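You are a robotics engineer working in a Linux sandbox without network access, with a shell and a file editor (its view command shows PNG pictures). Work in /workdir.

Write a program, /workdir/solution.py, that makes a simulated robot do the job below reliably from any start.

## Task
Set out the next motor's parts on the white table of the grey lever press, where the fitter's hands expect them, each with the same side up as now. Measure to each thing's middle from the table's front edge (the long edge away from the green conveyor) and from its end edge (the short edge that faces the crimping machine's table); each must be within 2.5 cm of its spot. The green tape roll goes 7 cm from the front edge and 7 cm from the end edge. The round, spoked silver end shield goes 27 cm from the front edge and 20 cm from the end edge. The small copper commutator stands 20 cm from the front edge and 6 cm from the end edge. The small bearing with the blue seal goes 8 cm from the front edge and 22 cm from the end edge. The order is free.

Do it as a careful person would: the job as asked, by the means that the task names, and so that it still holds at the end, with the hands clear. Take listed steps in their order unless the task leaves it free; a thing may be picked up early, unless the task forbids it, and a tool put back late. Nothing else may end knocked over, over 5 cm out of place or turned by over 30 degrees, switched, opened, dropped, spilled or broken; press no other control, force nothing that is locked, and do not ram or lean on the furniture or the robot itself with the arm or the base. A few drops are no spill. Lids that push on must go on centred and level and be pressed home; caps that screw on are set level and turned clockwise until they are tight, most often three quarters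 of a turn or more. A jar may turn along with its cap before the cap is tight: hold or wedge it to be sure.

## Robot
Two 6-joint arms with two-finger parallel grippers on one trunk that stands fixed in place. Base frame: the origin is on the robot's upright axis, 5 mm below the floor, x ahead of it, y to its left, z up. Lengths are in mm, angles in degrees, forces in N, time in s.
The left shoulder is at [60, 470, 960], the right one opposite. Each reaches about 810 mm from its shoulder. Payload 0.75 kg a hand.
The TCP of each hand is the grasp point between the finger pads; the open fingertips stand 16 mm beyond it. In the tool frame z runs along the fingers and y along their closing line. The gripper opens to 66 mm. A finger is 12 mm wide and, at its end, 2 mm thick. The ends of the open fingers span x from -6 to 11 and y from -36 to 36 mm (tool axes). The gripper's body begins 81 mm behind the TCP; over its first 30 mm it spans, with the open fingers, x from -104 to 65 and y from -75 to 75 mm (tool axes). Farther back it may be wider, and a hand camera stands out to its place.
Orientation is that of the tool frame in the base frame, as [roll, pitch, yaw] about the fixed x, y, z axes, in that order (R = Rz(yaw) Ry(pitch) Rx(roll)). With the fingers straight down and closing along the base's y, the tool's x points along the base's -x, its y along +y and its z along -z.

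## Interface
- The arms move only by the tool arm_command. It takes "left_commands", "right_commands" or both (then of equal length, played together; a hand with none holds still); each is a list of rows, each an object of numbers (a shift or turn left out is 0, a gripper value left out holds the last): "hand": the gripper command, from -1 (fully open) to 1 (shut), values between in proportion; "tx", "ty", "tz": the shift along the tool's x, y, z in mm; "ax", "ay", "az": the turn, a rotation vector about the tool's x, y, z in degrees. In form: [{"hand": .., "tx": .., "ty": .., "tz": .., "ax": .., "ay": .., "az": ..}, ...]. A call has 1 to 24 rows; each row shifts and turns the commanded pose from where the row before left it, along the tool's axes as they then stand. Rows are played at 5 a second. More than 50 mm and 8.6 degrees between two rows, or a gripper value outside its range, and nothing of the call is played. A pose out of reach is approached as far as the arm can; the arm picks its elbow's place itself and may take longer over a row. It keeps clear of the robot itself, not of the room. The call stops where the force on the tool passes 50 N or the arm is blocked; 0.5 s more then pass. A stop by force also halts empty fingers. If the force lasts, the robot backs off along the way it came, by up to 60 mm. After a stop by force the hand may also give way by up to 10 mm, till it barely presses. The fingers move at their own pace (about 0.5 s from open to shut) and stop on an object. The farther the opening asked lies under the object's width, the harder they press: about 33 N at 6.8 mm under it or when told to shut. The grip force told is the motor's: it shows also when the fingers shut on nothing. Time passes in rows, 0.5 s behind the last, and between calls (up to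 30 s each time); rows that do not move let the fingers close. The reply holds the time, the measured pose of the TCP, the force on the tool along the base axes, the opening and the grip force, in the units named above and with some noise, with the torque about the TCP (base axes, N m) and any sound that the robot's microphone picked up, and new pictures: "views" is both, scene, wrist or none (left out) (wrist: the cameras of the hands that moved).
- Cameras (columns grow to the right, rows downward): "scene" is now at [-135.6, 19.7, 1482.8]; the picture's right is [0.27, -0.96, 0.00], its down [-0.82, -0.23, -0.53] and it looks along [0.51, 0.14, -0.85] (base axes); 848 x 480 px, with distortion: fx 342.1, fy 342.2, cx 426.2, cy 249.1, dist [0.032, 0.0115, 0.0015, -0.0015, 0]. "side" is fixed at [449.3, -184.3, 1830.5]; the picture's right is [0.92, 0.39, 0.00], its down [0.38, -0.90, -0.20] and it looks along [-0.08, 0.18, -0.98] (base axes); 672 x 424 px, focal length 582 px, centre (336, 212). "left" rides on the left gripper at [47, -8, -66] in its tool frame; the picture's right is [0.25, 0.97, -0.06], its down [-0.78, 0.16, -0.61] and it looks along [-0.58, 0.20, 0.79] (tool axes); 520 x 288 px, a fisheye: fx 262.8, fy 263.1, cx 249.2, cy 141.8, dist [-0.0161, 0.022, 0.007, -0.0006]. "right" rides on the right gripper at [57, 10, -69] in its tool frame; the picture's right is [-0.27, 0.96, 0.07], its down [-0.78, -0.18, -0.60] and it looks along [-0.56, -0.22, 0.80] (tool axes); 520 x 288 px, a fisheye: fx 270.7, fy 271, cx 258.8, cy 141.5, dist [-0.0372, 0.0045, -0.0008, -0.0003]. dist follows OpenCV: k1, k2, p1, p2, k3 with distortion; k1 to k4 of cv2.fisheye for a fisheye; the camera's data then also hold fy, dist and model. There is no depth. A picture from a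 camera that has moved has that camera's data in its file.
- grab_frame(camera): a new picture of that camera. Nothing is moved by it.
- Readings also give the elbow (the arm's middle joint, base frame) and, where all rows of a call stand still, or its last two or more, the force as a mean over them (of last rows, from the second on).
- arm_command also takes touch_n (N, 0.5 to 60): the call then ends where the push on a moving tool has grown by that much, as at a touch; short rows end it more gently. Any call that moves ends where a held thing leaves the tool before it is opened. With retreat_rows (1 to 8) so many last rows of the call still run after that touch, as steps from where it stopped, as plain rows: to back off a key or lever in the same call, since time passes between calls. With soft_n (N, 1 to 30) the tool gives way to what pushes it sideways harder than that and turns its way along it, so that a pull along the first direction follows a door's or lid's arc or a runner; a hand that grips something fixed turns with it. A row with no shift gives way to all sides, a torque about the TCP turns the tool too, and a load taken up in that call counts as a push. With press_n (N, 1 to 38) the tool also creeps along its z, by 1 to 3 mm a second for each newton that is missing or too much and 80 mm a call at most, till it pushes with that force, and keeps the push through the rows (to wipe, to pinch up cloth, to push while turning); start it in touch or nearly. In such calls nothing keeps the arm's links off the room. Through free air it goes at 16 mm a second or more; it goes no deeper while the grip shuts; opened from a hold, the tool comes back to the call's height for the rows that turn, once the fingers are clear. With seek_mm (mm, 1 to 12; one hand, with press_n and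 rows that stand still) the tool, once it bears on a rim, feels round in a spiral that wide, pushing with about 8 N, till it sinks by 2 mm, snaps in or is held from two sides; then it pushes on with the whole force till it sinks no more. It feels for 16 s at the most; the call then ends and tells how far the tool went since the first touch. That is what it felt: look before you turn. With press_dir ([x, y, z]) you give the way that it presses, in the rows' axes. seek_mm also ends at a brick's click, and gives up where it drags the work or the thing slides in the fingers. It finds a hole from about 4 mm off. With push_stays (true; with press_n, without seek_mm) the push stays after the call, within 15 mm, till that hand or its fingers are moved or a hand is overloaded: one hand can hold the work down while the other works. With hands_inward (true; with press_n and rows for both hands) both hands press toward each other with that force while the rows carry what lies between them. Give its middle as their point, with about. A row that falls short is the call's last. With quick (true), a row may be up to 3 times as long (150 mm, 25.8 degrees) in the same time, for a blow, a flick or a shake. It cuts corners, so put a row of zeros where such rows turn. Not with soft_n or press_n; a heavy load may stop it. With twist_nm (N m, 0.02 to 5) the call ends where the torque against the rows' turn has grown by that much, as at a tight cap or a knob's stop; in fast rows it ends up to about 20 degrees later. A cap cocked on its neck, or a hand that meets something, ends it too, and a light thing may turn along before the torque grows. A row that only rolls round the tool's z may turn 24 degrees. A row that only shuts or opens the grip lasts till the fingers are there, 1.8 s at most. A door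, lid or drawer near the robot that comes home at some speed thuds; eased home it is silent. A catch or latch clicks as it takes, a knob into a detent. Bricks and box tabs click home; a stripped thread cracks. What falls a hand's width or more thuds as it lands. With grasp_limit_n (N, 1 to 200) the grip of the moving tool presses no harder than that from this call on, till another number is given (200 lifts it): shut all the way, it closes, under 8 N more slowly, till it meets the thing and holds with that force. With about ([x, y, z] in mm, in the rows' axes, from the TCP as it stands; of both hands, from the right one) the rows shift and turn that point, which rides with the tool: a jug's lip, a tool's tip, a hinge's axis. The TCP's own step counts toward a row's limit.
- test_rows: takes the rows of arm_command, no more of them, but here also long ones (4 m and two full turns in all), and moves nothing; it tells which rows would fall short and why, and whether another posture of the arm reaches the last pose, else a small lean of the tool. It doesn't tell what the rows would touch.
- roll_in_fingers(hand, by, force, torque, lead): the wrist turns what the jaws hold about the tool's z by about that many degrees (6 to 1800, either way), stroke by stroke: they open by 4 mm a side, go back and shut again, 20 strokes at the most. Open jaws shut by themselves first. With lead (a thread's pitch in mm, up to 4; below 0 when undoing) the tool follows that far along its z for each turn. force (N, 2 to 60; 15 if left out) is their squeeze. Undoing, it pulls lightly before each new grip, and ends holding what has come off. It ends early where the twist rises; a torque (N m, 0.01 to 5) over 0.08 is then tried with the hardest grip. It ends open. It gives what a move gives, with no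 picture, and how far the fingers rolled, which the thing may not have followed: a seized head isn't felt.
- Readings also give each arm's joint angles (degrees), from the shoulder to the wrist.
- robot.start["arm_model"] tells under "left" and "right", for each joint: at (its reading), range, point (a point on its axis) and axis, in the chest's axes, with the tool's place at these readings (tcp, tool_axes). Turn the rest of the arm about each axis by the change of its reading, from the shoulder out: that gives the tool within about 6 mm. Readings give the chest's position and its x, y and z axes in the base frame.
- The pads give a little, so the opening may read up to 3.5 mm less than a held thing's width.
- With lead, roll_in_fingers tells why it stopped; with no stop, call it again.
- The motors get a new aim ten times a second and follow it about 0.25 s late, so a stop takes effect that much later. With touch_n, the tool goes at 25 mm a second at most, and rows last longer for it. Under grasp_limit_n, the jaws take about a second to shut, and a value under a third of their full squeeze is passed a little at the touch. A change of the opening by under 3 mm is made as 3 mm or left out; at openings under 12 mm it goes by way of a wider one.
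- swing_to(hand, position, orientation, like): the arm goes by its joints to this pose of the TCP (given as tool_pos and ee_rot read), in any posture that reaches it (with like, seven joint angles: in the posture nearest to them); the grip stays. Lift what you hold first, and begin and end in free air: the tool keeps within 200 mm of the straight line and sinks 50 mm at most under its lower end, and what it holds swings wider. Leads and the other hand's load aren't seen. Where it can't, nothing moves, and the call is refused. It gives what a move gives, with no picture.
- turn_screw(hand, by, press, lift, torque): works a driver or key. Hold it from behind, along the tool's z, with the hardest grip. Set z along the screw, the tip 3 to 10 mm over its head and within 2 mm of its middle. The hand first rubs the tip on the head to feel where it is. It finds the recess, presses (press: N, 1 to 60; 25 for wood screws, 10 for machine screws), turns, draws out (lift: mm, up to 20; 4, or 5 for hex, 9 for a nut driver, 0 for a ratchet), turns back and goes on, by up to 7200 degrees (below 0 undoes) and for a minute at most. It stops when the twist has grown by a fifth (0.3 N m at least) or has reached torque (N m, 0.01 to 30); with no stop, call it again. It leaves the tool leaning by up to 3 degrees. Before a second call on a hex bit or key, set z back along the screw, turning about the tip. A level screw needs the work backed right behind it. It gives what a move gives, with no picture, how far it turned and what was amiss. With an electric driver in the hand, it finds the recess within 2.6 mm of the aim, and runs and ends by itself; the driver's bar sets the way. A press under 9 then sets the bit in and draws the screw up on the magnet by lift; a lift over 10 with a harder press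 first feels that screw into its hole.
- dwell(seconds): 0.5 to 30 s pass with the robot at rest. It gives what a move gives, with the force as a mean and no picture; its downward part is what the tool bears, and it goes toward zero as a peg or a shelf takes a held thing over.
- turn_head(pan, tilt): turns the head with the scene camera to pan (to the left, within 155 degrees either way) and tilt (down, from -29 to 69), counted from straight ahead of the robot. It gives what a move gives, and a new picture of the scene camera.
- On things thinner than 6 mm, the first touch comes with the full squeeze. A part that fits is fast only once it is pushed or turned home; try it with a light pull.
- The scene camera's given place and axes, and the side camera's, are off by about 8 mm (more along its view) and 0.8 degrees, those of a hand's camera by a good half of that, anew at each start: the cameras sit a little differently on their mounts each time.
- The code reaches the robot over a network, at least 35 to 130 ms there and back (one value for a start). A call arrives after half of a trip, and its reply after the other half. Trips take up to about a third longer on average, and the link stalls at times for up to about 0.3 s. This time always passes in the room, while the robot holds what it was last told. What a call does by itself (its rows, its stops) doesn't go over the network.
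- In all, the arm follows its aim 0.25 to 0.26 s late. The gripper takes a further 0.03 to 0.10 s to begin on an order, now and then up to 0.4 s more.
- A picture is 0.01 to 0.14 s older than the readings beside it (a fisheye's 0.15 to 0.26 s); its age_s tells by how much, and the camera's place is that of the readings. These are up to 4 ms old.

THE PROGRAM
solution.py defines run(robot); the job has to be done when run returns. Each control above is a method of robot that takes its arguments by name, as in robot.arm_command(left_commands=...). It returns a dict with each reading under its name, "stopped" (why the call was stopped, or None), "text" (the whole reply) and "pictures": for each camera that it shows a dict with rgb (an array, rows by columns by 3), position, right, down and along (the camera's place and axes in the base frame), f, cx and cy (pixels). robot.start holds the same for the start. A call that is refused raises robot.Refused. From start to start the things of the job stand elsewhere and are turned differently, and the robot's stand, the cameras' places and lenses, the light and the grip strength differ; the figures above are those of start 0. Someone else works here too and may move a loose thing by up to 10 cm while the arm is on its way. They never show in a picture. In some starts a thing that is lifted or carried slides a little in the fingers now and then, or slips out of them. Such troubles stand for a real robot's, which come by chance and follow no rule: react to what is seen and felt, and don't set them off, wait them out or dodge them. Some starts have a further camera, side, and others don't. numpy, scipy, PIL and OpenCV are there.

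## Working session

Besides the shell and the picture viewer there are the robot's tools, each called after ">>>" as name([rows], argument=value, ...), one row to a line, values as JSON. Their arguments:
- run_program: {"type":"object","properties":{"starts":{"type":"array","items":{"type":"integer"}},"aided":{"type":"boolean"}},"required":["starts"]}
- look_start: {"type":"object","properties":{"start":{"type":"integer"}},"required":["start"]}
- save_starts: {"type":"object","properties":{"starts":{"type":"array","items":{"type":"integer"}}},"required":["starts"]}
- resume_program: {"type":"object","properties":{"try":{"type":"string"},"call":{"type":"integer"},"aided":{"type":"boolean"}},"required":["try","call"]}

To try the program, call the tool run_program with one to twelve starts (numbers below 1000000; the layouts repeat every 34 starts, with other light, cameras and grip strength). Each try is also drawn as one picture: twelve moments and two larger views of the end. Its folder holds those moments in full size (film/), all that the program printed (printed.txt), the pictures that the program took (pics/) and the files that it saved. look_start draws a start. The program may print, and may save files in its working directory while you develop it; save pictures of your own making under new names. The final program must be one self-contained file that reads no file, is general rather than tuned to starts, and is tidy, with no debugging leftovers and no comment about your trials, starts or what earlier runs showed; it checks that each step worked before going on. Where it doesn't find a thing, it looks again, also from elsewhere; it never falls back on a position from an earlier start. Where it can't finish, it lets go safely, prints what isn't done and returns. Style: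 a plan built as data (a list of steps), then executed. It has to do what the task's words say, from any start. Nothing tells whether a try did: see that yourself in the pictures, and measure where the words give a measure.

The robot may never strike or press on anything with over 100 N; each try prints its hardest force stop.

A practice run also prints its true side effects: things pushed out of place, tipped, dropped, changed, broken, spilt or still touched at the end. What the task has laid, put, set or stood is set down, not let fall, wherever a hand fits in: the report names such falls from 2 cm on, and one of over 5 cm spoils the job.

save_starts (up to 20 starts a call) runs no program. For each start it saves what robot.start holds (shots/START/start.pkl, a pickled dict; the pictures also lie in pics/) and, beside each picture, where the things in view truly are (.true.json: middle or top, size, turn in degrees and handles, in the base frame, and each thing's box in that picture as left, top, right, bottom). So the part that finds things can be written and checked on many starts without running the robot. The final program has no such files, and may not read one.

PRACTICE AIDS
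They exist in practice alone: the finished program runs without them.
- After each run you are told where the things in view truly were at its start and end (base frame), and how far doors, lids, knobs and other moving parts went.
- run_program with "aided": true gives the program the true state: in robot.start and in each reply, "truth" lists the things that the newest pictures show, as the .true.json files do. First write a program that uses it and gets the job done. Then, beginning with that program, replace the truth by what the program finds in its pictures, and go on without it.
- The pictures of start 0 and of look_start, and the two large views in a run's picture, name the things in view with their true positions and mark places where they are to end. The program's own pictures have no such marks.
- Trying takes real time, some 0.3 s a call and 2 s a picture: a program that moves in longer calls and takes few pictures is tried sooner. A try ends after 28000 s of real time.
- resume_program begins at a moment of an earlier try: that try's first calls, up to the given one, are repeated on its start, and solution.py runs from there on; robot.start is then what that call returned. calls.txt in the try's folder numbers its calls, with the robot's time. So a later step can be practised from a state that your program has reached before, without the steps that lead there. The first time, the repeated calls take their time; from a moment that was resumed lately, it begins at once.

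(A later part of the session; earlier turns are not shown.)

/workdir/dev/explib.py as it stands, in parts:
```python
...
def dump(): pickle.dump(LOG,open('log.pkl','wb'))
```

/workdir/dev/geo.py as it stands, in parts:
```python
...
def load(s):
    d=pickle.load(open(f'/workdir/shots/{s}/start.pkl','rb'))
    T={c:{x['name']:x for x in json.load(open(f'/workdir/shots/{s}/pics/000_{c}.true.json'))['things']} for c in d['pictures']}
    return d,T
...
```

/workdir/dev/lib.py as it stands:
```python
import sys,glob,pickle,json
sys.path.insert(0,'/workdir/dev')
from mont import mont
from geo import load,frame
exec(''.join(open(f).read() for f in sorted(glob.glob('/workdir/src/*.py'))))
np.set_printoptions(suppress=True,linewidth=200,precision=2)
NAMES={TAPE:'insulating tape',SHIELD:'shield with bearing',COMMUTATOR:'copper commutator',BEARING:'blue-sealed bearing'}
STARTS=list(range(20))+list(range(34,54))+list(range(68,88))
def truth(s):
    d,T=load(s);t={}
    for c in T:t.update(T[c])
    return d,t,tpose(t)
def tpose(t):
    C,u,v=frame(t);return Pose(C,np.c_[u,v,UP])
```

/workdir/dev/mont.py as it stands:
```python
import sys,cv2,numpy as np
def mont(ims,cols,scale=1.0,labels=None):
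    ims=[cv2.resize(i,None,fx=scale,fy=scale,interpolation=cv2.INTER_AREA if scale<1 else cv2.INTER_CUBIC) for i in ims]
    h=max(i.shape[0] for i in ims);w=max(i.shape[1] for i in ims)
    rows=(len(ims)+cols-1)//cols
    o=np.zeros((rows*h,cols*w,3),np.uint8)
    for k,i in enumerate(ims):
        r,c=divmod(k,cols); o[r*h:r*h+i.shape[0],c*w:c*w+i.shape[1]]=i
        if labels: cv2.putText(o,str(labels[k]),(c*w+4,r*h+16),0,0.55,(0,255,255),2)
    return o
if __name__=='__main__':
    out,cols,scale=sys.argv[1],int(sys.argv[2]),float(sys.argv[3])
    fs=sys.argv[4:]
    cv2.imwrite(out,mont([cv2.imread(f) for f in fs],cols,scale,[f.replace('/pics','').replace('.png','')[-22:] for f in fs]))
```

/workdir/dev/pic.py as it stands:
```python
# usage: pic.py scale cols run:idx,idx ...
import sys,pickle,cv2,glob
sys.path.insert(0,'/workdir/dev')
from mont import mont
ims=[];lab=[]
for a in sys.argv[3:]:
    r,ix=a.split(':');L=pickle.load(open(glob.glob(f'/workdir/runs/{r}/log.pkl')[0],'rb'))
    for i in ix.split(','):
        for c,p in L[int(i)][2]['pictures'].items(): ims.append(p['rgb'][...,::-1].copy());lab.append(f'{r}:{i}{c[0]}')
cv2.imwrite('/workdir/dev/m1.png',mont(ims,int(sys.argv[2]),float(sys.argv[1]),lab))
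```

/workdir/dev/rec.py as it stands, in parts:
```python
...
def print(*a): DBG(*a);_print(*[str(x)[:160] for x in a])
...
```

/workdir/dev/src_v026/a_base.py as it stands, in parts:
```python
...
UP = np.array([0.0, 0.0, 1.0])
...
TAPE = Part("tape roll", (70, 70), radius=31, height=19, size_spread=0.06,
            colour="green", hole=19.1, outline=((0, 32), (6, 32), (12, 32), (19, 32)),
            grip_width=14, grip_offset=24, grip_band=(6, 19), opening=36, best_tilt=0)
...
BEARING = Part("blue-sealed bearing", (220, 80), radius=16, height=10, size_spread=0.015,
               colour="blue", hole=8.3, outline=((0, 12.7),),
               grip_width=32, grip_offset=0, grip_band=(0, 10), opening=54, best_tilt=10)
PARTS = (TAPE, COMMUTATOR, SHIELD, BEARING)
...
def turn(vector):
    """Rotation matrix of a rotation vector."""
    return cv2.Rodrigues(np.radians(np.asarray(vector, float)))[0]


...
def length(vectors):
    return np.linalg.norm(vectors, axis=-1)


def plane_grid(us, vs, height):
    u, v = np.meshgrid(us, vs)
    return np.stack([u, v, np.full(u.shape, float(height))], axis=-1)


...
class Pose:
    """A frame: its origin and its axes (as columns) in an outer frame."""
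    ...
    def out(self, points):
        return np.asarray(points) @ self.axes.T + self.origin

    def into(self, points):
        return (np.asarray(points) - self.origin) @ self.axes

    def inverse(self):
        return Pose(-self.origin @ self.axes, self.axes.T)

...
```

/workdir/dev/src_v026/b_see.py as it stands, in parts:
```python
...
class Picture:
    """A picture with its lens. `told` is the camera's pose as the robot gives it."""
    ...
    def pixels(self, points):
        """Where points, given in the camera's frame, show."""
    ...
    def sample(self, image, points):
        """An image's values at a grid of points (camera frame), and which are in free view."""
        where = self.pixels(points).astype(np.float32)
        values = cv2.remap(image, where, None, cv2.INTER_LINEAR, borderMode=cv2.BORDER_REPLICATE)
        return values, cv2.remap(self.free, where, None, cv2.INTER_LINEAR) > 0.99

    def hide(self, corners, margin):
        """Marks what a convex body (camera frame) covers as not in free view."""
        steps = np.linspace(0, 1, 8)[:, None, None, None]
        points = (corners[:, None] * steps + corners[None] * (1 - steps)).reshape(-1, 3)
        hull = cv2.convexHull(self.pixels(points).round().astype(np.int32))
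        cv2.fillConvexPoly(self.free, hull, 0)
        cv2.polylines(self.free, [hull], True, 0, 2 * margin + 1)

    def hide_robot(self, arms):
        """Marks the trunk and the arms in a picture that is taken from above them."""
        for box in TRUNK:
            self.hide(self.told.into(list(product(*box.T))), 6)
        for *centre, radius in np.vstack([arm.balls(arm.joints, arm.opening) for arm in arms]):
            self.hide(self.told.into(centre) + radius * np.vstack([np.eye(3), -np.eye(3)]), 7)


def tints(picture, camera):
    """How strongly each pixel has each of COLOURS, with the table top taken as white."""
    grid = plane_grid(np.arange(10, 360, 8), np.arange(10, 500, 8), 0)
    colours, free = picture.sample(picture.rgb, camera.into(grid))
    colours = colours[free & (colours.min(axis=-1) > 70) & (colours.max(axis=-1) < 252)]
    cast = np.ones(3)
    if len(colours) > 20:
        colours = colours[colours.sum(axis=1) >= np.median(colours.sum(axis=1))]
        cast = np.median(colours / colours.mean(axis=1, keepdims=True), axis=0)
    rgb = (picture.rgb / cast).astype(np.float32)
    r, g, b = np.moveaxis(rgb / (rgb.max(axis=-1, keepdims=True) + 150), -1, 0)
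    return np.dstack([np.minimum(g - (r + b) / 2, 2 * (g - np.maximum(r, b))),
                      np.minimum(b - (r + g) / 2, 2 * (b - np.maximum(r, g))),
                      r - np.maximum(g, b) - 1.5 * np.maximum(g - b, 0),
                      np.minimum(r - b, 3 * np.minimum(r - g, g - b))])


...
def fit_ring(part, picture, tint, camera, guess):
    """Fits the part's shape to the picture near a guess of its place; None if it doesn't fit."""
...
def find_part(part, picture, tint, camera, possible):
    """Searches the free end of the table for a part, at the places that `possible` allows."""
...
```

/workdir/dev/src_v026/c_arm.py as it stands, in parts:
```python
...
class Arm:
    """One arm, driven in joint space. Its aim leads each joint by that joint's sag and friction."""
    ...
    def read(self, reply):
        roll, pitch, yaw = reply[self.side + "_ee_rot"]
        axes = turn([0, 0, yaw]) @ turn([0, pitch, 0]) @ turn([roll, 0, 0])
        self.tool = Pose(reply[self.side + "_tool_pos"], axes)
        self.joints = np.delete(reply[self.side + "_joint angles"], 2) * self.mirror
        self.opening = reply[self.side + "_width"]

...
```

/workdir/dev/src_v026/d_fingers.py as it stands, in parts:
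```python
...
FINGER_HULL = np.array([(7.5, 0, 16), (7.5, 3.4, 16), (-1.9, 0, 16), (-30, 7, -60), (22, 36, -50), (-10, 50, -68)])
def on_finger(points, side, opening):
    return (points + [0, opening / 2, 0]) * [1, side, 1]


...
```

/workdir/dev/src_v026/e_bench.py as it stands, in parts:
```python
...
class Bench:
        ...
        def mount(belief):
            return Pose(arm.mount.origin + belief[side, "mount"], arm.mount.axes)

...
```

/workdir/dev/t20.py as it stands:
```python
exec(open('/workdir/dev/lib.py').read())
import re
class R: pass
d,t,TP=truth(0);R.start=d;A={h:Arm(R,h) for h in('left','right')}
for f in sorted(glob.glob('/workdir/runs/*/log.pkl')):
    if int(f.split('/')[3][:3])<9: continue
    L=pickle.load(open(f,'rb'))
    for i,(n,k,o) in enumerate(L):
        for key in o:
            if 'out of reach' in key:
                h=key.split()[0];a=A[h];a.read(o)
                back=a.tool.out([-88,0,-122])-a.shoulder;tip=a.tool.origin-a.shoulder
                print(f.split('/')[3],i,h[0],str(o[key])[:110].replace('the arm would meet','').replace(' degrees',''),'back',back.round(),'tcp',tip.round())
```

>>> run_program(starts=[125,159,126,170,172,173,175,177,179,181,183,185])

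```text
start 125: the program ran to its end; ended at 154 s after 76 calls; force stops 0; side effects: none; picture: runs/026_start125/film.png
truly, at the start (base frame, mm): insulating tape middle [503.0, -345.0, 786.0], turned -2.0 degrees; lever press table top [387.0, -339.0, 777.0], turned -91.0 degrees; shield with bearing middle [326.0, -459.0, 787.0], turned 179.0 degrees; copper commutator middle [280.0, -345.0, 788.0], turned -8.0 degrees; blue-sealed bearing middle [371.0, -328.0, 782.0], turned 74.0 degrees; lever press ram middle [404.0, -609.0, 1042.0], slid to -0.0 (shut 0.0, open 60.0); press-fit bearing middle [326.0, -459.0, 801.0], slid to 0.0 (shut 0.0, open 9.0); lever press lever middle [490.0, -675.0, 1245.0], turned to -0.0 degrees (shut 0.0, open 100.0)
truly, at the end (base frame, mm): insulating tape middle [264.0, -228.0, 786.0], turned 30.0 degrees; lever press table top [387.0, -339.0, 777.0], turned -91.0 degrees; shield with bearing middle [461.0, -359.0, 787.0], turned -167.0 degrees; copper commutator middle [394.0, -217.0, 788.0], turned -30.0 degrees; blue-sealed bearing middle [371.0, -328.0, 782.0], turned 74.0 degrees; lever press ram middle [404.0, -609.0, 1042.0], slid to -0.0 (shut 0.0, open 60.0); press-fit bearing middle [461.0, -359.0, 801.0], slid to 0.0 (shut 0.0, open 9.0); lever press lever middle [490.0, -675.0, 1245.0], turned to -0.0 degrees (shut 0.0, open 100.0)
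truly, parts that move: lever press ram slides from 0 (shut) to 60 (open) mm: -0 at the start, -0 to -0 on the way, -0 at the end; press-fit bearing slides from 0 (shut) to 9 (open) mm: 0 at the start, 0 to 0 on the way, 0 at the end; lever press lever turns from 0 (shut) to 100 (open) degrees: -0 at the start, -0 to -0 on the way, -0 at the end
Not done: the blue-sealed bearing is 521 mm from its spot.

start 159: the program ran to its end; ended at 167 s after 95 calls; force stops 0; side effects: none; picture: runs/026_start159/film.png
truly, at the start (base frame, mm): insulating tape middle [503.0, -345.0, 786.0], turned -2.0 degrees; lever press table top [387.0, -339.0, 777.0], turned -91.0 degrees; shield with bearing middle [326.0, -459.0, 787.0], turned 179.0 degrees; copper commutator middle [280.0, -345.0, 788.0], turned -8.0 degrees; blue-sealed bearing middle [371.0, -328.0, 782.0], turned 74.0 degrees; lever press ram middle [404.0, -609.0, 1042.0], slid to -0.0 (shut 0.0, open 60.0); press-fit bearing middle [326.0, -459.0, 801.0], slid to 0.0 (shut 0.0, open 9.0); lever press lever middle [490.0, -675.0, 1245.0], turned to -0.0 degrees (shut 0.0, open 100.0)
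truly, at the end (base frame, mm): insulating tape middle [267.0, -226.0, 786.0], turned 3.0 degrees; lever press table top [387.0, -339.0, 777.0], turned -91.0 degrees; shield with bearing middle [460.0, -361.0, 787.0], turned -167.0 degrees; copper commutator middle [394.0, -217.0, 788.0], turned -32.0 degrees; blue-sealed bearing middle [269.0, -378.0, 782.0], turned -34.0 degrees; lever press ram middle [404.0, -609.0, 1042.0], slid to -0.0 (shut 0.0, open 60.0); press-fit bearing middle [460.0, -361.0, 801.0], slid to 0.0 (shut 0.0, open 9.0); lever press lever middle [490.0, -675.0, 1245.0], turned to -0.0 degrees (shut 0.0, open 100.0)
truly, parts that move: lever press ram slides from 0 (shut) to 60 (open) mm: -0 at the start, -0 to -0 on the way, -0 at the end; press-fit bearing slides from 0 (shut) to 9 (open) mm: 0 at the start, 0 to 0 on the way, 0 at the end; lever press lever turns from 0 (shut) to 100 (open) degrees: -0 at the start, -0 to -0 on the way, -0 at the end

start 126: the program ran to its end; ended at 195 s after 106 calls; force stops 0; side effects: none; picture: runs/026_start126/film.png
truly, at the start (base frame, mm): insulating tape middle [607.0, -314.0, 791.0], turned -103.0 degrees; lever press table top [453.0, -302.0, 782.0], turned -85.0 degrees; shield with bearing middle [421.0, -441.0, 792.0], turned -172.0 degrees; copper commutator middle [297.0, -341.0, 792.0], turned -155.0 degrees; blue-sealed bearing middle [418.0, -259.0, 787.0], turned -101.0 degrees; lever press ram middle [498.0, -569.0, 1048.0], slid to -0.0 (shut 0.0, open 60.0); press-fit bearing middle [421.0, -441.0, 807.0], slid to 0.0 (shut 0.0, open 9.0); lever press lever middle [592.0, -625.0, 1250.0], turned to -0.0 degrees (shut 0.0, open 100.0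)
truly, at the end (base frame, mm): insulating tape middle [313.0, -195.0, 791.0], turned -90.0 degrees; lever press table top [453.0, -302.0, 782.0], turned -85.0 degrees; shield with bearing middle [529.0, -313.0, 792.0], turned -158.0 degrees; copper commutator middle [447.0, -181.0, 792.0], turned -148.0 degrees; blue-sealed bearing middle [341.0, -355.0, 787.0], turned -111.0 degrees; lever press ram middle [498.0, -569.0, 1048.0], slid to -0.0 (shut 0.0, open 60.0); press-fit bearing middle [529.0, -313.0, 807.0], slid to 0.0 (shut 0.0, open 9.0); lever press lever middle [592.0, -625.0, 1250.0], turned to -0.0 degrees (shut 0.0, open 100.0)
truly, parts that move: lever press ram slides from 0 (shut) to 60 (open) mm: -0 at the start, -0 to -0 on the way, -0 at the end; press-fit bearing slides from 0 (shut) to 9 (open) mm: 0 at the start, 0 to 0 on the way, 0 at the end; lever press lever turns from 0 (shut) to 100 (open) degrees: -0 at the start, -0 to -0 on the way, -0 at the end
Planning anew: the tape roll is not in sight

start 170: the program ran to its end; ended at 259 s after 137 calls; force stops 0; side effects: none; picture: runs/026_start170/film.png
truly, at the start (base frame, mm): insulating tape middle [576.0, 142.0, 795.0], turned 104.0 degrees; lever press table top [541.0, 22.0, 785.0], turned -42.0 degrees; shield with bearing middle [595.0, -89.0, 795.0], turned -37.0 degrees; copper commutator middle [458.0, -55.0, 796.0], turned -132.0 degrees; blue-sealed bearing middle [489.0, 60.0, 790.0], turned 135.0 degrees; press-fit bearing middle [595.0, -89.0, 810.0], slid to 0.0 (shut 0.0, open 9.0)
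truly, at the end (base frame, mm): insulating tape middle [372.0, -8.0, 795.0], turned 95.0 degrees; lever press table top [541.0, 22.0, 785.0], turned -42.0 degrees; shield with bearing middle [609.0, 57.0, 795.0], turned 3.0 degrees; copper commutator middle [457.0, 97.0, 796.0], turned -125.0 degrees; blue-sealed bearing middle [498.0, -89.0, 790.0], turned 125.0 degrees
truly, parts that move: press-fit bearing slides from 0 (shut) to 9 (open) mm: 0 at the start, 0 to 0 on the way, 0 at the end; lever press ram slides from 0 (shut) to 60 (open) mm: -0 at the start, -0 to -0 on the way, -0 at the end; lever press lever turns from 0 (shut) to 100 (open) degrees: -0 at the start, -0 to -0 on the way, -0 at the end
Planning anew: the tape roll is not in sight

start 172: the program ran to its end; ended at 250 s after 135 calls; force stops 0; side effects: none; picture: runs/026_start172/film.png
truly, at the start (base frame, mm): insulating tape middle [531.0, 235.0, 797.0], turned -6.0 degrees; lever press table top [539.0, 32.0, 787.0], turned -40.0 degrees; shield with bearing middle [568.0, -11.0, 797.0], turned -130.0 degrees; copper commutator middle [451.0, -37.0, 798.0], turned 141.0 degrees; blue-sealed bearing middle [504.0, 96.0, 792.0], turned 15.0 degrees; press-fit bearing middle [568.0, -11.0, 812.0], slid to 0.0 (shut 0.0, open 9.0); lever press ram middle [758.0, -127.0, 1052.0], slid to -0.0 (shut 0.0, open 60.0)
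truly, at the end (base frame, mm): insulating tape middle [369.0, 6.0, 797.0], turned -33.0 degrees; lever press table top [539.0, 32.0, 787.0], turned -40.0 degrees; shield with bearing middle [606.0, 72.0, 797.0], turned -119.0 degrees; copper commutator middle [451.0, 112.0, 798.0], turned 171.0 degrees; blue-sealed bearing middle [493.0, -86.0, 792.0], turned 1.0 degrees
truly, parts that move: press-fit bearing slides from 0 (shut) to 9 (open) mm: 0 at the start, 0 to 0 on the way, 0 at the end; lever press ram slides from 0 (shut) to 60 (open) mm: -0 at the start, -0 to -0 on the way, -0 at the end; lever press lever turns from 0 (shut) to 100 (open) degrees: -0 at the start, -0 to -0 on the way, -0 at the end
Planning anew: the blue-sealed bearing is not where it should be

start 173: the program ran to its end; ended at 197 s after 109 calls; force stops 0; side effects: none; picture: runs/026_start173/film.png
truly, at the start (base frame, mm): insulating tape middle [564.0, 26.0, 789.0], turned -135.0 degrees; lever press table top [506.0, -60.0, 779.0], turned -51.0 degrees; shield with bearing middle [503.0, -243.0, 789.0], turned -106.0 degrees; copper commutator middle [348.0, -159.0, 790.0], turned -124.0 degrees; blue-sealed bearing middle [408.0, -39.0, 784.0], turned -111.0 degrees; press-fit bearing middle [503.0, -243.0, 804.0], slid to 0.0 (shut 0.0, open 9.0); lever press ram middle [690.0, -258.0, 1044.0], slid to -0.0 (shut 0.0, open 60.0)
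truly, at the end (base frame, mm): insulating tape middle [333.0, -57.0, 789.0], turned -149.0 degrees; lever press table top [506.0, -60.0, 779.0], turned -51.0 degrees; shield with bearing middle [576.0, -31.0, 789.0], turned -89.0 degrees; copper commutator middle [435.0, 36.0, 790.0], turned -176.0 degrees; blue-sealed bearing middle [441.0, -164.0, 784.0], turned -124.0 degrees
truly, parts that move: press-fit bearing slides from 0 (shut) to 9 (open) mm: 0 at the start, 0 to 0 on the way, 0 at the end; lever press ram slides from 0 (shut) to 60 (open) mm: -0 at the start, -0 to -0 on the way, -0 at the end
Planning anew: the commutator is not where it should be

start 175: the program ran to its end; ended at 207 s after 122 calls; force stops 0; side effects: none; picture: runs/026_start175/film.png
truly, at the start (base frame, mm): insulating tape middle [529.0, -227.0, 784.0], turned 87.0 degrees; lever press table top [393.0, -341.0, 775.0], turned -90.0 degrees; shield with bearing middle [399.0, -383.0, 785.0], turned -179.0 degrees; copper commutator middle [298.0, -429.0, 785.0], turned 140.0 degrees; blue-sealed bearing middle [401.0, -274.0, 780.0], turned -61.0 degrees; lever press ram middle [415.0, -611.0, 1040.0], slid to -0.0 (shut 0.0, open 60.0); press-fit bearing middle [399.0, -383.0, 799.0], slid to 0.0 (shut 0.0, open 9.0); lever press lever middle [503.0, -674.0, 1243.0], turned to -0.0 degrees (shut 0.0, open 100.0)
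truly, at the end (base frame, mm): insulating tape middle [268.0, -232.0, 784.0], turned 69.0 degrees; lever press table top [393.0, -341.0, 775.0], turned -90.0 degrees; shield with bearing middle [468.0, -360.0, 785.0], turned -173.0 degrees; copper commutator middle [401.0, -220.0, 785.0], turned -163.0 degrees; blue-sealed bearing middle [275.0, -383.0, 780.0], turned -103.0 degrees; lever press ram middle [415.0, -611.0, 1040.0], slid to -0.0 (shut 0.0, open 60.0); press-fit bearing middle [468.0, -360.0, 799.0], slid to 0.0 (shut 0.0, open 9.0); lever press lever middle [503.0, -674.0, 1243.0], turned to -0.0 degrees (shut 0.0, open 100.0)
truly, parts that move: lever press ram slides from 0 (shut) to 60 (open) mm: -0 at the start, -0 to -0 on the way, -0 at the end; press-fit bearing slides from 0 (shut) to 9 (open) mm: 0 at the start, 0 to 0 on the way, 0 at the end; lever press lever turns from 0 (shut) to 100 (open) degrees: -0 at the start, -0 to -0 on the way, -0 at the end
Planning anew: the tape roll is not where it should be
Planning anew: the right arm stopped: stopped in row 5 (right hand): the held thing left the tool; the commanded pose is now the measured one

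start 177: the program ran to its end; ended at 269 s after 144 calls; force stops 0; side effects: none; picture: runs/026_start177/film.png
truly, at the start (base frame, mm): insulating tape middle [578.0, 139.0, 783.0], turned 130.0 degrees; lever press table top [564.0, 75.0, 774.0], turned -40.0 degrees; shield with bearing middle [593.0, -79.0, 784.0], turned -146.0 degrees; copper commutator middle [443.0, -26.0, 784.0], turned -34.0 degrees; blue-sealed bearing middle [462.0, 81.0, 779.0], turned -138.0 degrees; press-fit bearing middle [593.0, -79.0, 798.0], slid to 0.0 (shut 0.0, open 9.0)
truly, at the end (base frame, mm): insulating tape middle [396.0, 48.0, 783.0], turned 113.0 degrees; lever press table top [564.0, 75.0, 774.0], turned -40.0 degrees; shield with bearing middle [628.0, 114.0, 784.0], turned -115.0 degrees; copper commutator middle [473.0, 151.0, 784.0], turned -45.0 degrees; blue-sealed bearing middle [521.0, -43.0, 779.0], turned -131.0 degrees
truly, parts that move: press-fit bearing slides from 0 (shut) to 9 (open) mm: 0 at the start, 0 to 0 on the way, 0 at the end; lever press ram slides from 0 (shut) to 60 (open) mm: -0 at the start, -0 to -0 on the way, -0 at the end; lever press lever turns from 0 (shut) to 100 (open) degrees: -0 at the start, -0 to -0 on the way, -0 at the end
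Planning anew: the left arm stopped: stopped in row 5 (left hand): the held thing left the tool; the commanded pose is now the measured one

start 179: the program ran to its end; ended at 196 s after 106 calls; force stops 0; side effects: none; picture: runs/026_start179/film.png
truly, at the start (base frame, mm): insulating tape middle [481.0, 202.0, 795.0], turned 123.0 degrees; lever press table top [531.0, 104.0, 786.0], turned -38.0 degrees; shield with bearing middle [589.0, 2.0, 796.0], turned 51.0 degrees; copper commutator middle [499.0, -29.0, 797.0], turned -130.0 degrees; blue-sealed bearing middle [464.0, 110.0, 791.0], turned -165.0 degrees; press-fit bearing middle [589.0, 2.0, 810.0], slid to 0.0 (shut 0.0, open 9.0); lever press ram middle [756.0, -48.0, 1051.0], slid to -0.0 (shut 0.0, open 60.0)
truly, at the end (base frame, mm): insulating tape middle [364.0, 69.0, 795.0], turned 125.0 degrees; lever press table top [531.0, 104.0, 786.0], turned -38.0 degrees; shield with bearing middle [590.0, 140.0, 796.0], turned 61.0 degrees; copper commutator middle [441.0, 176.0, 797.0], turned -123.0 degrees; blue-sealed bearing middle [493.0, -18.0, 791.0], turned -165.0 degrees
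truly, parts that move: press-fit bearing slides from 0 (shut) to 9 (open) mm: 0 at the start, 0 to 0 on the way, 0 at the end; lever press ram slides from 0 (shut) to 60 (open) mm: -0 at the start, -0 to -0 on the way, -0 at the end; lever press lever turns from 0 (shut) to 100 (open) degrees: -0 at the start, -0 to -0 on the way, -0 at the end
Planning anew: the commutator is not in sight

start 181: the program ran to its end; ended at 388 s after 204 calls; force stops 0; side effects: none; picture: runs/026_start181/film.png
truly, at the start (base frame, mm): insulating tape middle [619.0, 111.0, 787.0], turned 99.0 degrees; lever press table top [568.0, 41.0, 778.0], turned -43.0 degrees; shield with bearing middle [605.0, -111.0, 788.0], turned -77.0 degrees; copper commutator middle [493.0, -73.0, 789.0], turned -169.0 degrees; blue-sealed bearing middle [511.0, 28.0, 783.0], turned 83.0 degrees; press-fit bearing middle [605.0, -111.0, 802.0], slid to 0.0 (shut 0.0, open 9.0)
truly, at the end (base frame, mm): insulating tape middle [393.0, 22.0, 787.0], turned 91.0 degrees; lever press table top [568.0, 41.0, 778.0], turned -43.0 degrees; shield with bearing middle [633.0, 82.0, 788.0], turned -62.0 degrees; copper commutator middle [484.0, 122.0, 789.0], turned -174.0 degrees; blue-sealed bearing middle [521.0, -72.0, 783.0], turned 57.0 degrees
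truly, parts that move: press-fit bearing slides from 0 (shut) to 9 (open) mm: 0 at the start, 0 to 0 on the way, 0 at the end; lever press ram slides from 0 (shut) to 60 (open) mm: -0 at the start, -0 to -0 on the way, -0 at the end; lever press lever turns from 0 (shut) to 100 (open) degrees: -0 at the start, -0 to -0 on the way, -0 at the end
Planning anew: the commutator is not in sight
Planning anew: the right arm stopped: stopped in row 6 (right hand): the held thing left the tool; the commanded pose is now the measured one
Planning anew: the right arm stopped: stopped in row 11 (right hand): the held thing left the tool; the commanded pose is now the measured one
Planning anew: the left arm stopped: stopped in row 15 (left hand): the held thing left the tool; the commanded pose is now the measured one
Planning anew: the right arm stopped: stopped in row 6 (right hand): the held thing left the tool; the commanded pose is now the measured one

start 183: the program ran to its end; ended at 175 s after 102 calls; force stops 0; side effects: none; picture: runs/026_start183/film.png
truly, at the start (base frame, mm): insulating tape middle [575.0, 69.0, 785.0], turned 41.0 degrees; lever press table top [521.0, -62.0, 776.0], turned -50.0 degrees; shield with bearing middle [545.0, -192.0, 786.0], turned -149.0 degrees; copper commutator middle [415.0, -44.0, 786.0], turned 115.0 degrees; blue-sealed bearing middle [483.0, -78.0, 781.0], turned 100.0 degrees; press-fit bearing middle [545.0, -192.0, 800.0], slid to 0.0 (shut 0.0, open 9.0); lever press ram middle [710.0, -256.0, 1041.0], slid to -0.0 (shut 0.0, open 60.0)
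truly, at the end (base frame, mm): insulating tape middle [350.0, -60.0, 785.0], turned 32.0 degrees; lever press table top [521.0, -62.0, 776.0], turned -50.0 degrees; shield with bearing middle [592.0, -28.0, 786.0], turned -139.0 degrees; copper commutator middle [449.0, 27.0, 786.0], turned 122.0 degrees; blue-sealed bearing middle [459.0, -168.0, 781.0], turned 95.0 degrees
truly, parts that move: press-fit bearing slides from 0 (shut) to 9 (open) mm: 0 at the start, 0 to 0 on the way, 0 at the end; lever press ram slides from 0 (shut) to 60 (open) mm: -0 at the start, -0 to -0 on the way, -0 at the end

start 185: the program ran to its end; ended at 271 s after 147 calls; force stops 0; side effects: none; picture: runs/026_start185/film.png
truly, at the start (base frame, mm): insulating tape middle [590.0, 155.0, 795.0], turned 56.0 degrees; lever press table top [559.0, 60.0, 786.0], turned -38.0 degrees; shield with bearing middle [559.0, -80.0, 796.0], turned -44.0 degrees; copper commutator middle [433.0, -67.0, 796.0], turned -146.0 degrees; blue-sealed bearing middle [435.0, 73.0, 791.0], turned -46.0 degrees; press-fit bearing middle [559.0, -80.0, 810.0], slid to 0.0 (shut 0.0, open 9.0)
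truly, at the end (base frame, mm): insulating tape middle [392.0, 25.0, 795.0], turned 52.0 degrees; lever press table top [559.0, 60.0, 786.0], turned -38.0 degrees; shield with bearing middle [618.0, 101.0, 796.0], turned -34.0 degrees; copper commutator middle [465.0, 127.0, 796.0], turned -175.0 degrees; blue-sealed bearing middle [520.0, -57.0, 791.0], turned -49.0 degrees
truly, parts that move: press-fit bearing slides from 0 (shut) to 9 (open) mm: 0 at the start, 0 to 0 on the way, 0 at the end; lever press ram slides from 0 (shut) to 60 (open) mm: -0 at the start, -0 to -0 on the way, -0 at the end; lever press lever turns from 0 (shut) to 100 (open) degrees: -0 at the start, -0 to -0 on the way, -0 at the end
Planning anew: the right arm stopped: stopped in row 7 (right hand): the held thing left the tool; the commanded pose is now the measured one
```

```bash
cd /workdir && grep -E "see|PLAN" runs/026_start125/dbg.txt | sed -E 's/ err .*//' | cut -c1-170; python3 dev/t20.py | grep -v 022_start57; python3 dev/pic.py 1.3 1 026_start125:7
```

```text
[7]    see scene t[182.4 320.8]x0.978 c[184.5 101.2]x0.996 e[297.6 148.8]x1.000 b[ 19.  563.1]x1.002 T [ 172.3 -160.   780.8  -90.9]
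[7] PLAN [('r', 't', [70.0, 70.0]), ('r', 'c', [60.0, 200.0]), ('r', 'e', [200.0, 270.0])] 35.5
[9]    see right c[184.4  95.2]x1.035 e[298.1 144.6]x1.002 T [ 185.4 -164.7  777.7  -90.5]
[11]    see right c[185.2  89.6]x1.031 e[298.8 137.8]x1.001 T [ 193.4 -163.   777.4  -90.5]
[13]    see right t[184.3 311.9]x0.952 T [ 193.6 -159.9  774.7  -90.3]
[16]    see right t[184.5 311.8]x0.944 T [ 193.4 -159.5  774.2  -90.2]
[32]    see right t[69.6 72. ]x0.940 T [ 193.6 -159.6  774.1  -90.2]
[34]    see right c[186.9  90.4]x1.046 e[301.1 137.8]x1.002 T [ 192.7 -160.9  775.4  -90.2]
[37]    see right c[186.5  90.1]x1.051 e[300.3 137.2]x1.001 T [ 193.4 -160.6  776.3  -90.3]
[53]    see right c[ 56.7 203.1]x1.048 T [ 193.8 -160.7  776.3  -90.3]
[55]    see right c[ 56.6 203.4]x1.047 e[300.1 136.8]x0.999 T [ 194.3 -159.9  776.3  -90.7]
[58]    see right e[299.8 136.9]x0.996 T [ 194.1 -159.7  776.6  -90.7]
[74]    see right t[68.5 71.4]x0.924 e[196.8 270.2]x0.997 T [ 194.9 -159.6  776.4  -90.7]
[76]    see scene t[68.7 72. ]x0.924 c[ 56.5 201.6]x1.045 e[197.2 271. ]x0.997 b[ 18.4 560.3]x1.004 T [ 194.5 -159.7  776.4  -90.7]
[76] PLAN [] 37.6
```

View /workdir/dev/m1.png

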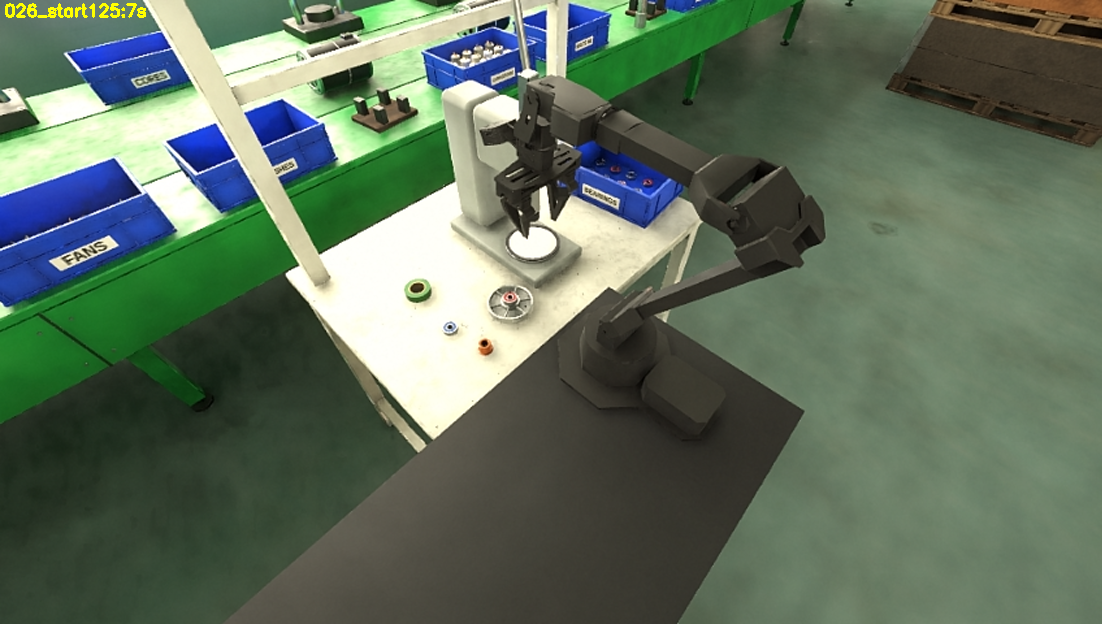

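```bash
cd /workdir && cat dev/replay.py; cat > dev/t25.py <<'E'
exec(open('/workdir/dev/lib.py').read())
class R: pass
L=pickle.load(open('/workdir/runs/026_start125/log.pkl','rb'));R.start=L[0][2];arms=[Arm(R,h) for h in('left','right')]
for a in arms:a.read(L[7][2])
T=Pose([172.3,-160,780.8],turn(UP*-90.9));p=Picture(L[7][2]['pictures']['scene']);p.hide_robot(arms);cam=T.inverse()@p.told
t=tints(p,cam)
for g in ((19,563),(168,190)):
    print(fit_ring(BEARING,p,t,cam,np.array(g,float)))
x,y=p.pixels(cam.into([19,563,10])).astype(int);print(x,y,p.rgb[y,x],p.rgb[270,340])
c=lambda a:cv2.resize(a[190:290,205:425],None,fx=4,fy=4,interpolation=cv2.INTER_NEAREST)
cv2.imwrite('/workdir/dev/m1.png',np.vstack([c(p.rgb[...,::-1]),c(np.dstack([t[...,1]*1000]*3))]).clip(0,255).astype(np.uint8))
E
python3 dev/t25.py
```

```text
import sys,pickle,traceback
def replay(run_dir,src=None,patch=None,upto=10**9):
    L=pickle.load(open(f'/workdir/runs/{run_dir}/log.pkl','rb'))
    code=open(src or f'/workdir/runs/{run_dir}/solution.py').read().split('import pickle,time,traceback')[0]
    if patch: code=patch(code)
    G={'DBG':lambda *a:None,'__name__':'__main__'};exec(compile(code,'sol','exec'),G)
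    class End(BaseException): pass
    class R:
        start=L[0][2];i=0
        class Refused(Exception): pass
        def __getattr__(s,n):
            def f(**k):
                R.i+=1
                if R.i>=min(len(L),upto) or L[R.i][0]!=n: raise End()
                return L[R.i][2]
            return f
    G['R']=R;J=G['Job'];init=J.__init__
    def ini(self,r): init(self,r);G['JOB']=self
    J.__init__=ini
    try:G['run'](R())
    except End: pass
    return G
None
Sighting(point=array([-187.47,   34.75,  860.42]), match=np.float64(0.7841507011242437), shown=np.float64(1.0), strength=np.float64(0.23386119113986545))
227 210 [254. 254. 251.] [254. 254. 234.]
```

View /workdir/dev/m1.png

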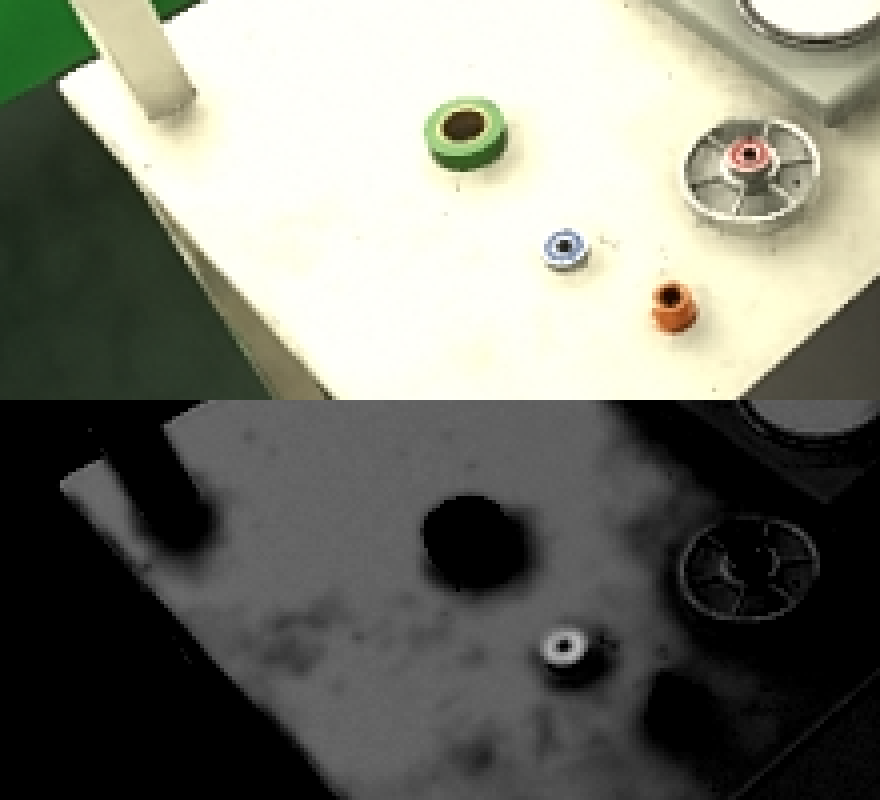

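```bash
cd /workdir && python3 - <<'E'
def sub(f,a,b):
    s=open(f).read();assert s.count(a)==1,(f,a,s.count(a));open(f,'w').write(s.replace(a,b))
sub('src/b_see.py','''    rgb = (picture.rgb / cast).astype(np.float32)
''','''    rgb = np.minimum(picture.rgb / cast, 250 / cast.max()).astype(np.float32)  # overexposed white stays white
''')
E
cat > dev/t26.py <<'E'
# detection margins and false finds on logged pictures; argv: cams, parity, gains
exec(open('/workdir/dev/lib.py').read())
import re
if len(sys.argv)>4: exec(open('/workdir/dev/src_v026/b_see.py').read())
class R: pass
num=lambda s:np.array(s.split(),float)
gains=[float(g) for g in sys.argv[3].split(',')];S={};rng=np.random.default_rng(0)
runs=[d for d in sorted(glob.glob('/workdir/runs/*/dbg.txt')) if d.split('/')[3][:3] in('011','012','022','026','027','028','029','030')]
for f in runs[int(sys.argv[2])::2]:
    L=pickle.load(open(f[:-7]+'log.pkl','rb'));R.start=L[0][2];A={h:Arm(R,h) for h in('left','right')}
    known={}
    for l in open(f):
        m=re.match(r'\[(\d+)\] +see (\w+) (.*?) ?T \[(.*?)\](?: err \[(.*?)\] m \[(.*?)\])?',l)
        if not m: continue
        seen={k:num(v) for k,v in re.findall(r'(\w)\[(.*?)\]x',m[3])};known|=seen
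        if 'start125' in f: known['b']=np.array([168,186.]);seen.pop('b',0);seen|={'b':known['b']} if m[2]=='scene' else {}
        if m[2][0] not in sys.argv[1]: continue
        o=L[int(m[1])][2];t=num(m[4]);T=Pose(t[:3],turn(UP*t[3]))
        for k in range(int(m[1]),-1,-1):
            if 'left_ee_rot' in L[k][2] and 'right_ee_rot' in L[k][2]:
                for a in A.values():a.read(L[k][2])
                break
        p=Picture(o['pictures'][m[2]])
        if m[2] in A:
            a=A[m[2]];e=num(m[5]);rd=p.told@a.mount.inverse();mt=Pose(a.mount.origin+num(m[6]),a.mount.axes)
            cam=T.inverse()@Pose(rd.origin+e[:3],rd.axes@turn(e[3:]))@mt
            for s in(-1,1):p.hide(mt.into(on_finger(FINGER_HULL,s,a.opening)),4)
        else: p.hide_robot(A.values());cam=T.inverse()@p.told
        rgb=p.rgb
        for g in gains:
            p.rgb=rgb if g==1 else np.clip(rgb*g*rng.uniform(.94,1.06,3),0,255).astype(np.float32);ti=tints(p,cam)
            for P in PARTS:
                k=P.name[0];st=S.setdefault((g,k),dict(n=0,miss=0,false=0,m=[],s=[]))
                oth=lambda x:np.all([length(x-known[q.name[0]])>q.radius for q in PARTS if q.radius>P.radius and q.name[0] in known]+[length(x)>-1],axis=0)
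                if k not in seen: continue
                s=find_part(P,p,ti,cam,oth);st['n']+=1
                ok=s is not None and length((lambda r:cam.origin+r*(P.height-cam.origin[2])/r[2])(cam.axes@s.point)[:2]-seen[k])<25
                if ok: st['m'].append(s.match);st['s'].append(s.strength)
                else: st['miss']+=1
                s=find_part(P,p,ti,cam,lambda x:oth(x)&(length(x-seen[k])>2*P.radius+25))
                if s is not None:
                    st['false']+=1
                    if st['false']<3: print('false',f.split('/')[3],m[1],g,k,cam.out(s.point).round(),round(s.match,2),round(s.strength,2))
for g in gains: print(g,' | '.join(f"{k} n{v['n']} miss{v['miss']} false{v['false']} m{min(v['m']):.2f} s{min(v['s']):.2f}" for (h,k),v in S.items() if h==g))
E
(timeout 560 python3 dev/t26.py s 0 1,0.7,1.2,1.4 > /tmp/a0.txt 2>&1 & timeout 560 python3 dev/t26.py s 1 1,0.7,1.2,1.4 > /tmp/a1.txt 2>&1; wait); cat /tmp/a0.txt /tmp/a1.txt
```

```text
false 012_start3401 102 1.4 c [ 151.  792. -223.] 0.83 0.12
false 012_start3410 6 1.0 c [321. 274. -83.] 0.94 0.2
false 012_start3410 6 0.7 c [319. 273. -80.] 0.93 0.17
false 012_start3410 7 1.2 b [436. 558. -11.] 0.81 0.05
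false 012_start3410 7 1.4 b [381. 135. 159.] 0.81 0.06
false 012_start3410 108 1.0 c [309. 331. -89.] 0.93 0.16
false 012_start3410 108 0.7 c [309. 331. -89.] 0.93 0.14
false 012_start3410 108 1.2 b [143. 176.  78.] 0.77 0.06
false 012_start3410 108 1.4 t [189. 633.  -7.] 0.78 0.38
false 012_start3410 108 1.4 c [108. 608. -94.] 0.81 0.07
false 012_start3410 109 1.4 b [386. 134. 142.] 0.79 0.06
false 012_start3410 156 1.0 t [184. 623.   1.] 0.79 0.32
false 012_start3410 156 1.4 t [188. 631.  -6.] 0.79 0.38
false 012_start3414 7 1.2 c [251. 144.  27.] 0.78 0.06
1.0 t n70 miss0 false1 m0.92 s0.09 | c n71 miss0 false4 m0.90 s0.17 | e n63 miss0 false0 m0.82 s0.17 | b n71 miss0 false0 m0.91 s0.23
0.7 t n70 miss0 false0 m0.92 s0.07 | c n71 miss0 false8 m0.89 s0.14 | e n63 miss3 false0 m0.90 s0.16 | b n71 miss0 false0 m0.92 s0.11
1.2 t n70 miss0 false0 m0.89 s0.09 | c n71 miss0 false1 m0.90 s0.20 | e n63 miss3 false0 m0.77 s0.12 | b n71 miss1 false2 m0.81 s0.13
1.4 t n70 miss2 false2 m0.80 s0.05 | c n71 miss0 false7 m0.89 s0.21 | e n63 miss13 false0 m0.78 s0.22 | b n71 miss10 false3 m0.78 s0.08
false 011_start138 6 1.0 c [121. 217.   3.] 0.82 0.08
false 011_start138 6 0.7 c [118. 214.   7.] 0.82 0.06
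false 011_start145 80 1.2 c [ 138.  727. -204.] 0.85 0.06
false 011_start145 105 1.2 c [ 104.  650. -134.] 0.89 0.13
false 011_start17 89 0.7 b [234. 391. 179.] 0.8 0.12
false 012_start3400 161 1.4 c [ 145.  734. -178.] 0.8 0.08
false 012_start3408 5 1.4 c [ 68. 531. -25.] 0.79 0.08
false 022_start88 82 0.7 c [-27. -10. 135.] 0.76 0.07
false 026_start177 97 1.0 t [154. 567.  44.] 0.84 0.3
false 026_start177 97 0.7 t [147. 555.  53.] 0.84 0.24
false 026_start177 97 1.2 t [155. 569.  43.] 0.84 0.34
false 026_start177 97 1.4 t [154. 567.  44.] 0.84 0.37
false 026_start177 144 1.0 t [155. 571.  41.] 0.85 0.3
false 026_start177 144 0.7 t [149. 559.  50.] 0.84 0.24
false 026_start177 144 1.2 t [150. 559.  50.] 0.84 0.34
false 026_start177 144 1.4 t [150. 562.  47.] 0.85 0.39
1.0 t n79 miss0 false2 m0.88 s0.09 | c n80 miss2 false1 m0.95 s0.33 | e n80 miss2 false0 m0.87 s0.16 | b n80 miss0 false0 m0.94 s0.18
0.7 t n79 miss0 false2 m0.89 s0.08 | c n80 miss0 false6 m0.94 s0.27 | e n80 miss4 false0 m0.89 s0.14 | b n80 miss0 false1 m0.95 s0.13
1.2 t n79 miss0 false2 m0.88 s0.09 | c n80 miss2 false4 m0.94 s0.33 | e n80 miss6 false0 m0.78 s0.11 | b n80 miss0 false0 m0.83 s0.12
1.4 t n79 miss0 false2 m0.82 s0.06 | c n80 miss2 false8 m0.91 s0.34 | e n80 miss14 false0 m0.76 s0.09 | b n80 miss12 false0 m0.75 s0.08
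```

```bash
cd /workdir && grep -E "^\[(6|7|108)\] +see" runs/012_start3410/dbg.txt | cut -c1-150; python3 - <<'E'
import pickle,cv2,numpy as np
L=pickle.load(open('/workdir/runs/012_start3410/log.pkl','rb'))
c=lambda i:cv2.resize(L[i][2]['pictures']['scene']['rgb'][170:310,340:500,::-1],None,fx=3,fy=3,interpolation=cv2.INTER_CUBIC)
cv2.imwrite('/workdir/dev/m1.png',np.hstack([c(6),c(108)]))
E
```

```text
[6]    see scene t[ 45.8 241.7]x1.007 c[160.8  84.1]x1.001 b[117.8 232.9]x1.000 T [266.8 -31.9 776.9 -45.1]
[7]    see side t[ 45.5 230.3]x1.032 c[161.4  71.8]x1.014 e[228.6 182.6]x1.000 b[118.7 223. ]x1.000 T [279.5 -16.  770.1 -45.5]
[108]    see scene t[71.5 67.9]x1.037 c[ 65.4 198.3]x1.057 b[118.6 221.6]x1.003 T [277.3 -11.3 779.2 -45.4]
```

View /workdir/dev/m1.png

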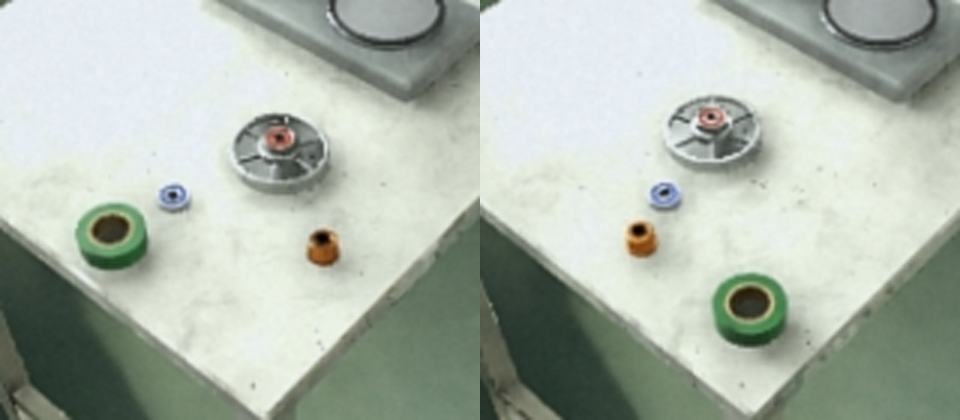

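```bash
cd /workdir && cat > dev/mkcache.py <<'E'
# caches logged pictures with camera poses and the parts' places -> /tmp/cache.pkl
exec(open('/workdir/dev/lib.py').read())
import re
class R: pass
num=lambda s:np.array(s.split(),float);C=[]
for f in sorted(glob.glob('/workdir/runs/*/dbg.txt')):
    n=int(f.split('/')[3][:3])
    if n not in (8,9,11,12,22) and n<26: continue
    L=pickle.load(open(f[:-7]+'log.pkl','rb'));R.start=L[0][2]
    if 'head pan, tilt' not in R.start or R.start['time']>0: continue
    A={h:Arm(R,h) for h in('left','right')};known={};mine=[];fin=[]
    for l in open(f):
        if ' take ' in l or 'anew' in l: break
        m=re.match(r'\[(\d+)\] +see (\w+) (.*?) ?T \[(.*?)\](?: err \[(.*?)\] m \[(.*?)\])?',l)
        if not m or (m[2] in A and not m[6]): continue
        if sum(x['cam'] in A for x in mine)>=2: break
        seen={k:num(v) for k,v in re.findall(r'(\w)\[(.*?)\]x',m[3])};known|=seen
        if 'start125' in f: known['b']=np.array([168,186.])
        o=L[int(m[1])][2];t=num(m[4]);T=Pose(t[:3],turn(UP*t[3]))
        for k in range(int(m[1]),-1,-1):
            if 'left_ee_rot' in L[k][2] and 'right_ee_rot' in L[k][2]:
                for a in A.values():a.read(L[k][2])
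                break
        p=Picture(o['pictures'][m[2]])
        if m[2] in A:
            a=A[m[2]];e=num(m[5]);rd=p.told@a.mount.inverse();mt=Pose(a.mount.origin+num(m[6]),a.mount.axes)
            cam=T.inverse()@Pose(rd.origin+e[:3],rd.axes@turn(e[3:]))@mt
            for s in(-1,1):p.hide(mt.into(on_finger(FINGER_HULL,s,a.opening)),4)
        else: p.hide_robot(A.values());cam=T.inverse()@p.told
        mine.append(dict(run=f.split('/')[3],i=int(m[1]),cam=m[2],data=o['pictures'][m[2]],free=p.free>0,o=cam.origin,ax=cam.axes,known=dict(known)))
    for x in mine: x['known']=known|x['known']
    C+=mine
pickle.dump(C,open('/tmp/cache.pkl','wb'));print(len(C),len({c['run'] for c in C}))
E
python3 dev/mkcache.py; cat > dev/t27.py <<'E'
exec(open('/workdir/dev/lib.py').read())
C=pickle.load(open('/tmp/cache.pkl','rb'));H={}
for c in C:
    p=Picture(c['data']);p.free=c['free'].astype(np.float32);cam=Pose(c['o'],c['ax'])
    col,free=p.sample(p.rgb,cam.into(plane_grid(np.arange(10,360,8),np.arange(10,500,8),0)));col=col[free&(col.min(-1)>70)&(col.max(-1)<252)]
    col=col[np.argsort(col.sum(1))];n=len(col)
    for name,sel in (('top',col[n//2:]),('mid',col[n//10:n//2])):
        cast=np.median(sel/sel.mean(1,keepdims=True),0)
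        for P in PARTS:
            g=c['known'].get(P.name[0]);sp=np.arange(-24,25,1.)
            if g is None: continue
            v,fr=p.sample(cv2.GaussianBlur(p.rgb,(0,0),.6),cam.into(plane_grid(g[0]+sp,g[1]+sp,P.height)))
            if not fr.all(): continue
            v=(v/cast).reshape(-1,3);ch=v.max(1)-v.min(1) if P is not TAPE else v[:,1]-v[:,0]
            if ch.max()<18: continue
            m=v[ch>.7*ch.max()].mean(0);h=cv2.cvtColor(np.float32([[m]]),cv2.COLOR_RGB2HSV)[0,0,0]
            H.setdefault((P.name[0],c['cam'][0]=='s',name),[]).append((h+40)%360-40)
for k in sorted(H): print(k,len(H[k]),np.percentile(H[k],[0,3,10,50,90,97,100]).round())
E
python3 dev/t27.py
```

```text
191 62
('b', False, 'mid') 49 [220. 220. 222. 224. 227. 227. 228.]
('b', False, 'top') 49 [220. 220. 221. 224. 227. 227. 228.]
('b', True, 'mid') 67 [219. 220. 222. 227. 230. 231. 231.]
('b', True, 'top') 67 [216. 217. 219. 225. 229. 230. 232.]
('c', False, 'mid') 48 [17. 17. 19. 22. 26. 27. 28.]
('c', False, 'top') 48 [17. 18. 19. 22. 26. 27. 28.]
('c', True, 'mid') 67 [16. 17. 18. 23. 26. 27. 29.]
('c', True, 'top') 67 [16. 17. 19. 23. 26. 28. 31.]
('e', False, 'mid') 28 [-6. -5. -3.  1.  5.  6.  8.]
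('e', False, 'top') 28 [-6. -5. -3.  1.  5.  6.  8.]
('e', True, 'mid') 67 [-15. -13. -11.  -3.   5.   6.   9.]
('e', True, 'top') 67 [-13. -12.  -9.  -1.   7.  11.  12.]
('t', False, 'mid') 16 [118. 119. 121. 128. 132. 133. 134.]
('t', False, 'top') 16 [116. 117. 119. 126. 131. 133. 134.]
('t', True, 'mid') 63 [106. 108. 112. 119. 127. 129. 133.]
('t', True, 'top') 63 [100. 103. 106. 118. 126. 130. 134.]
```

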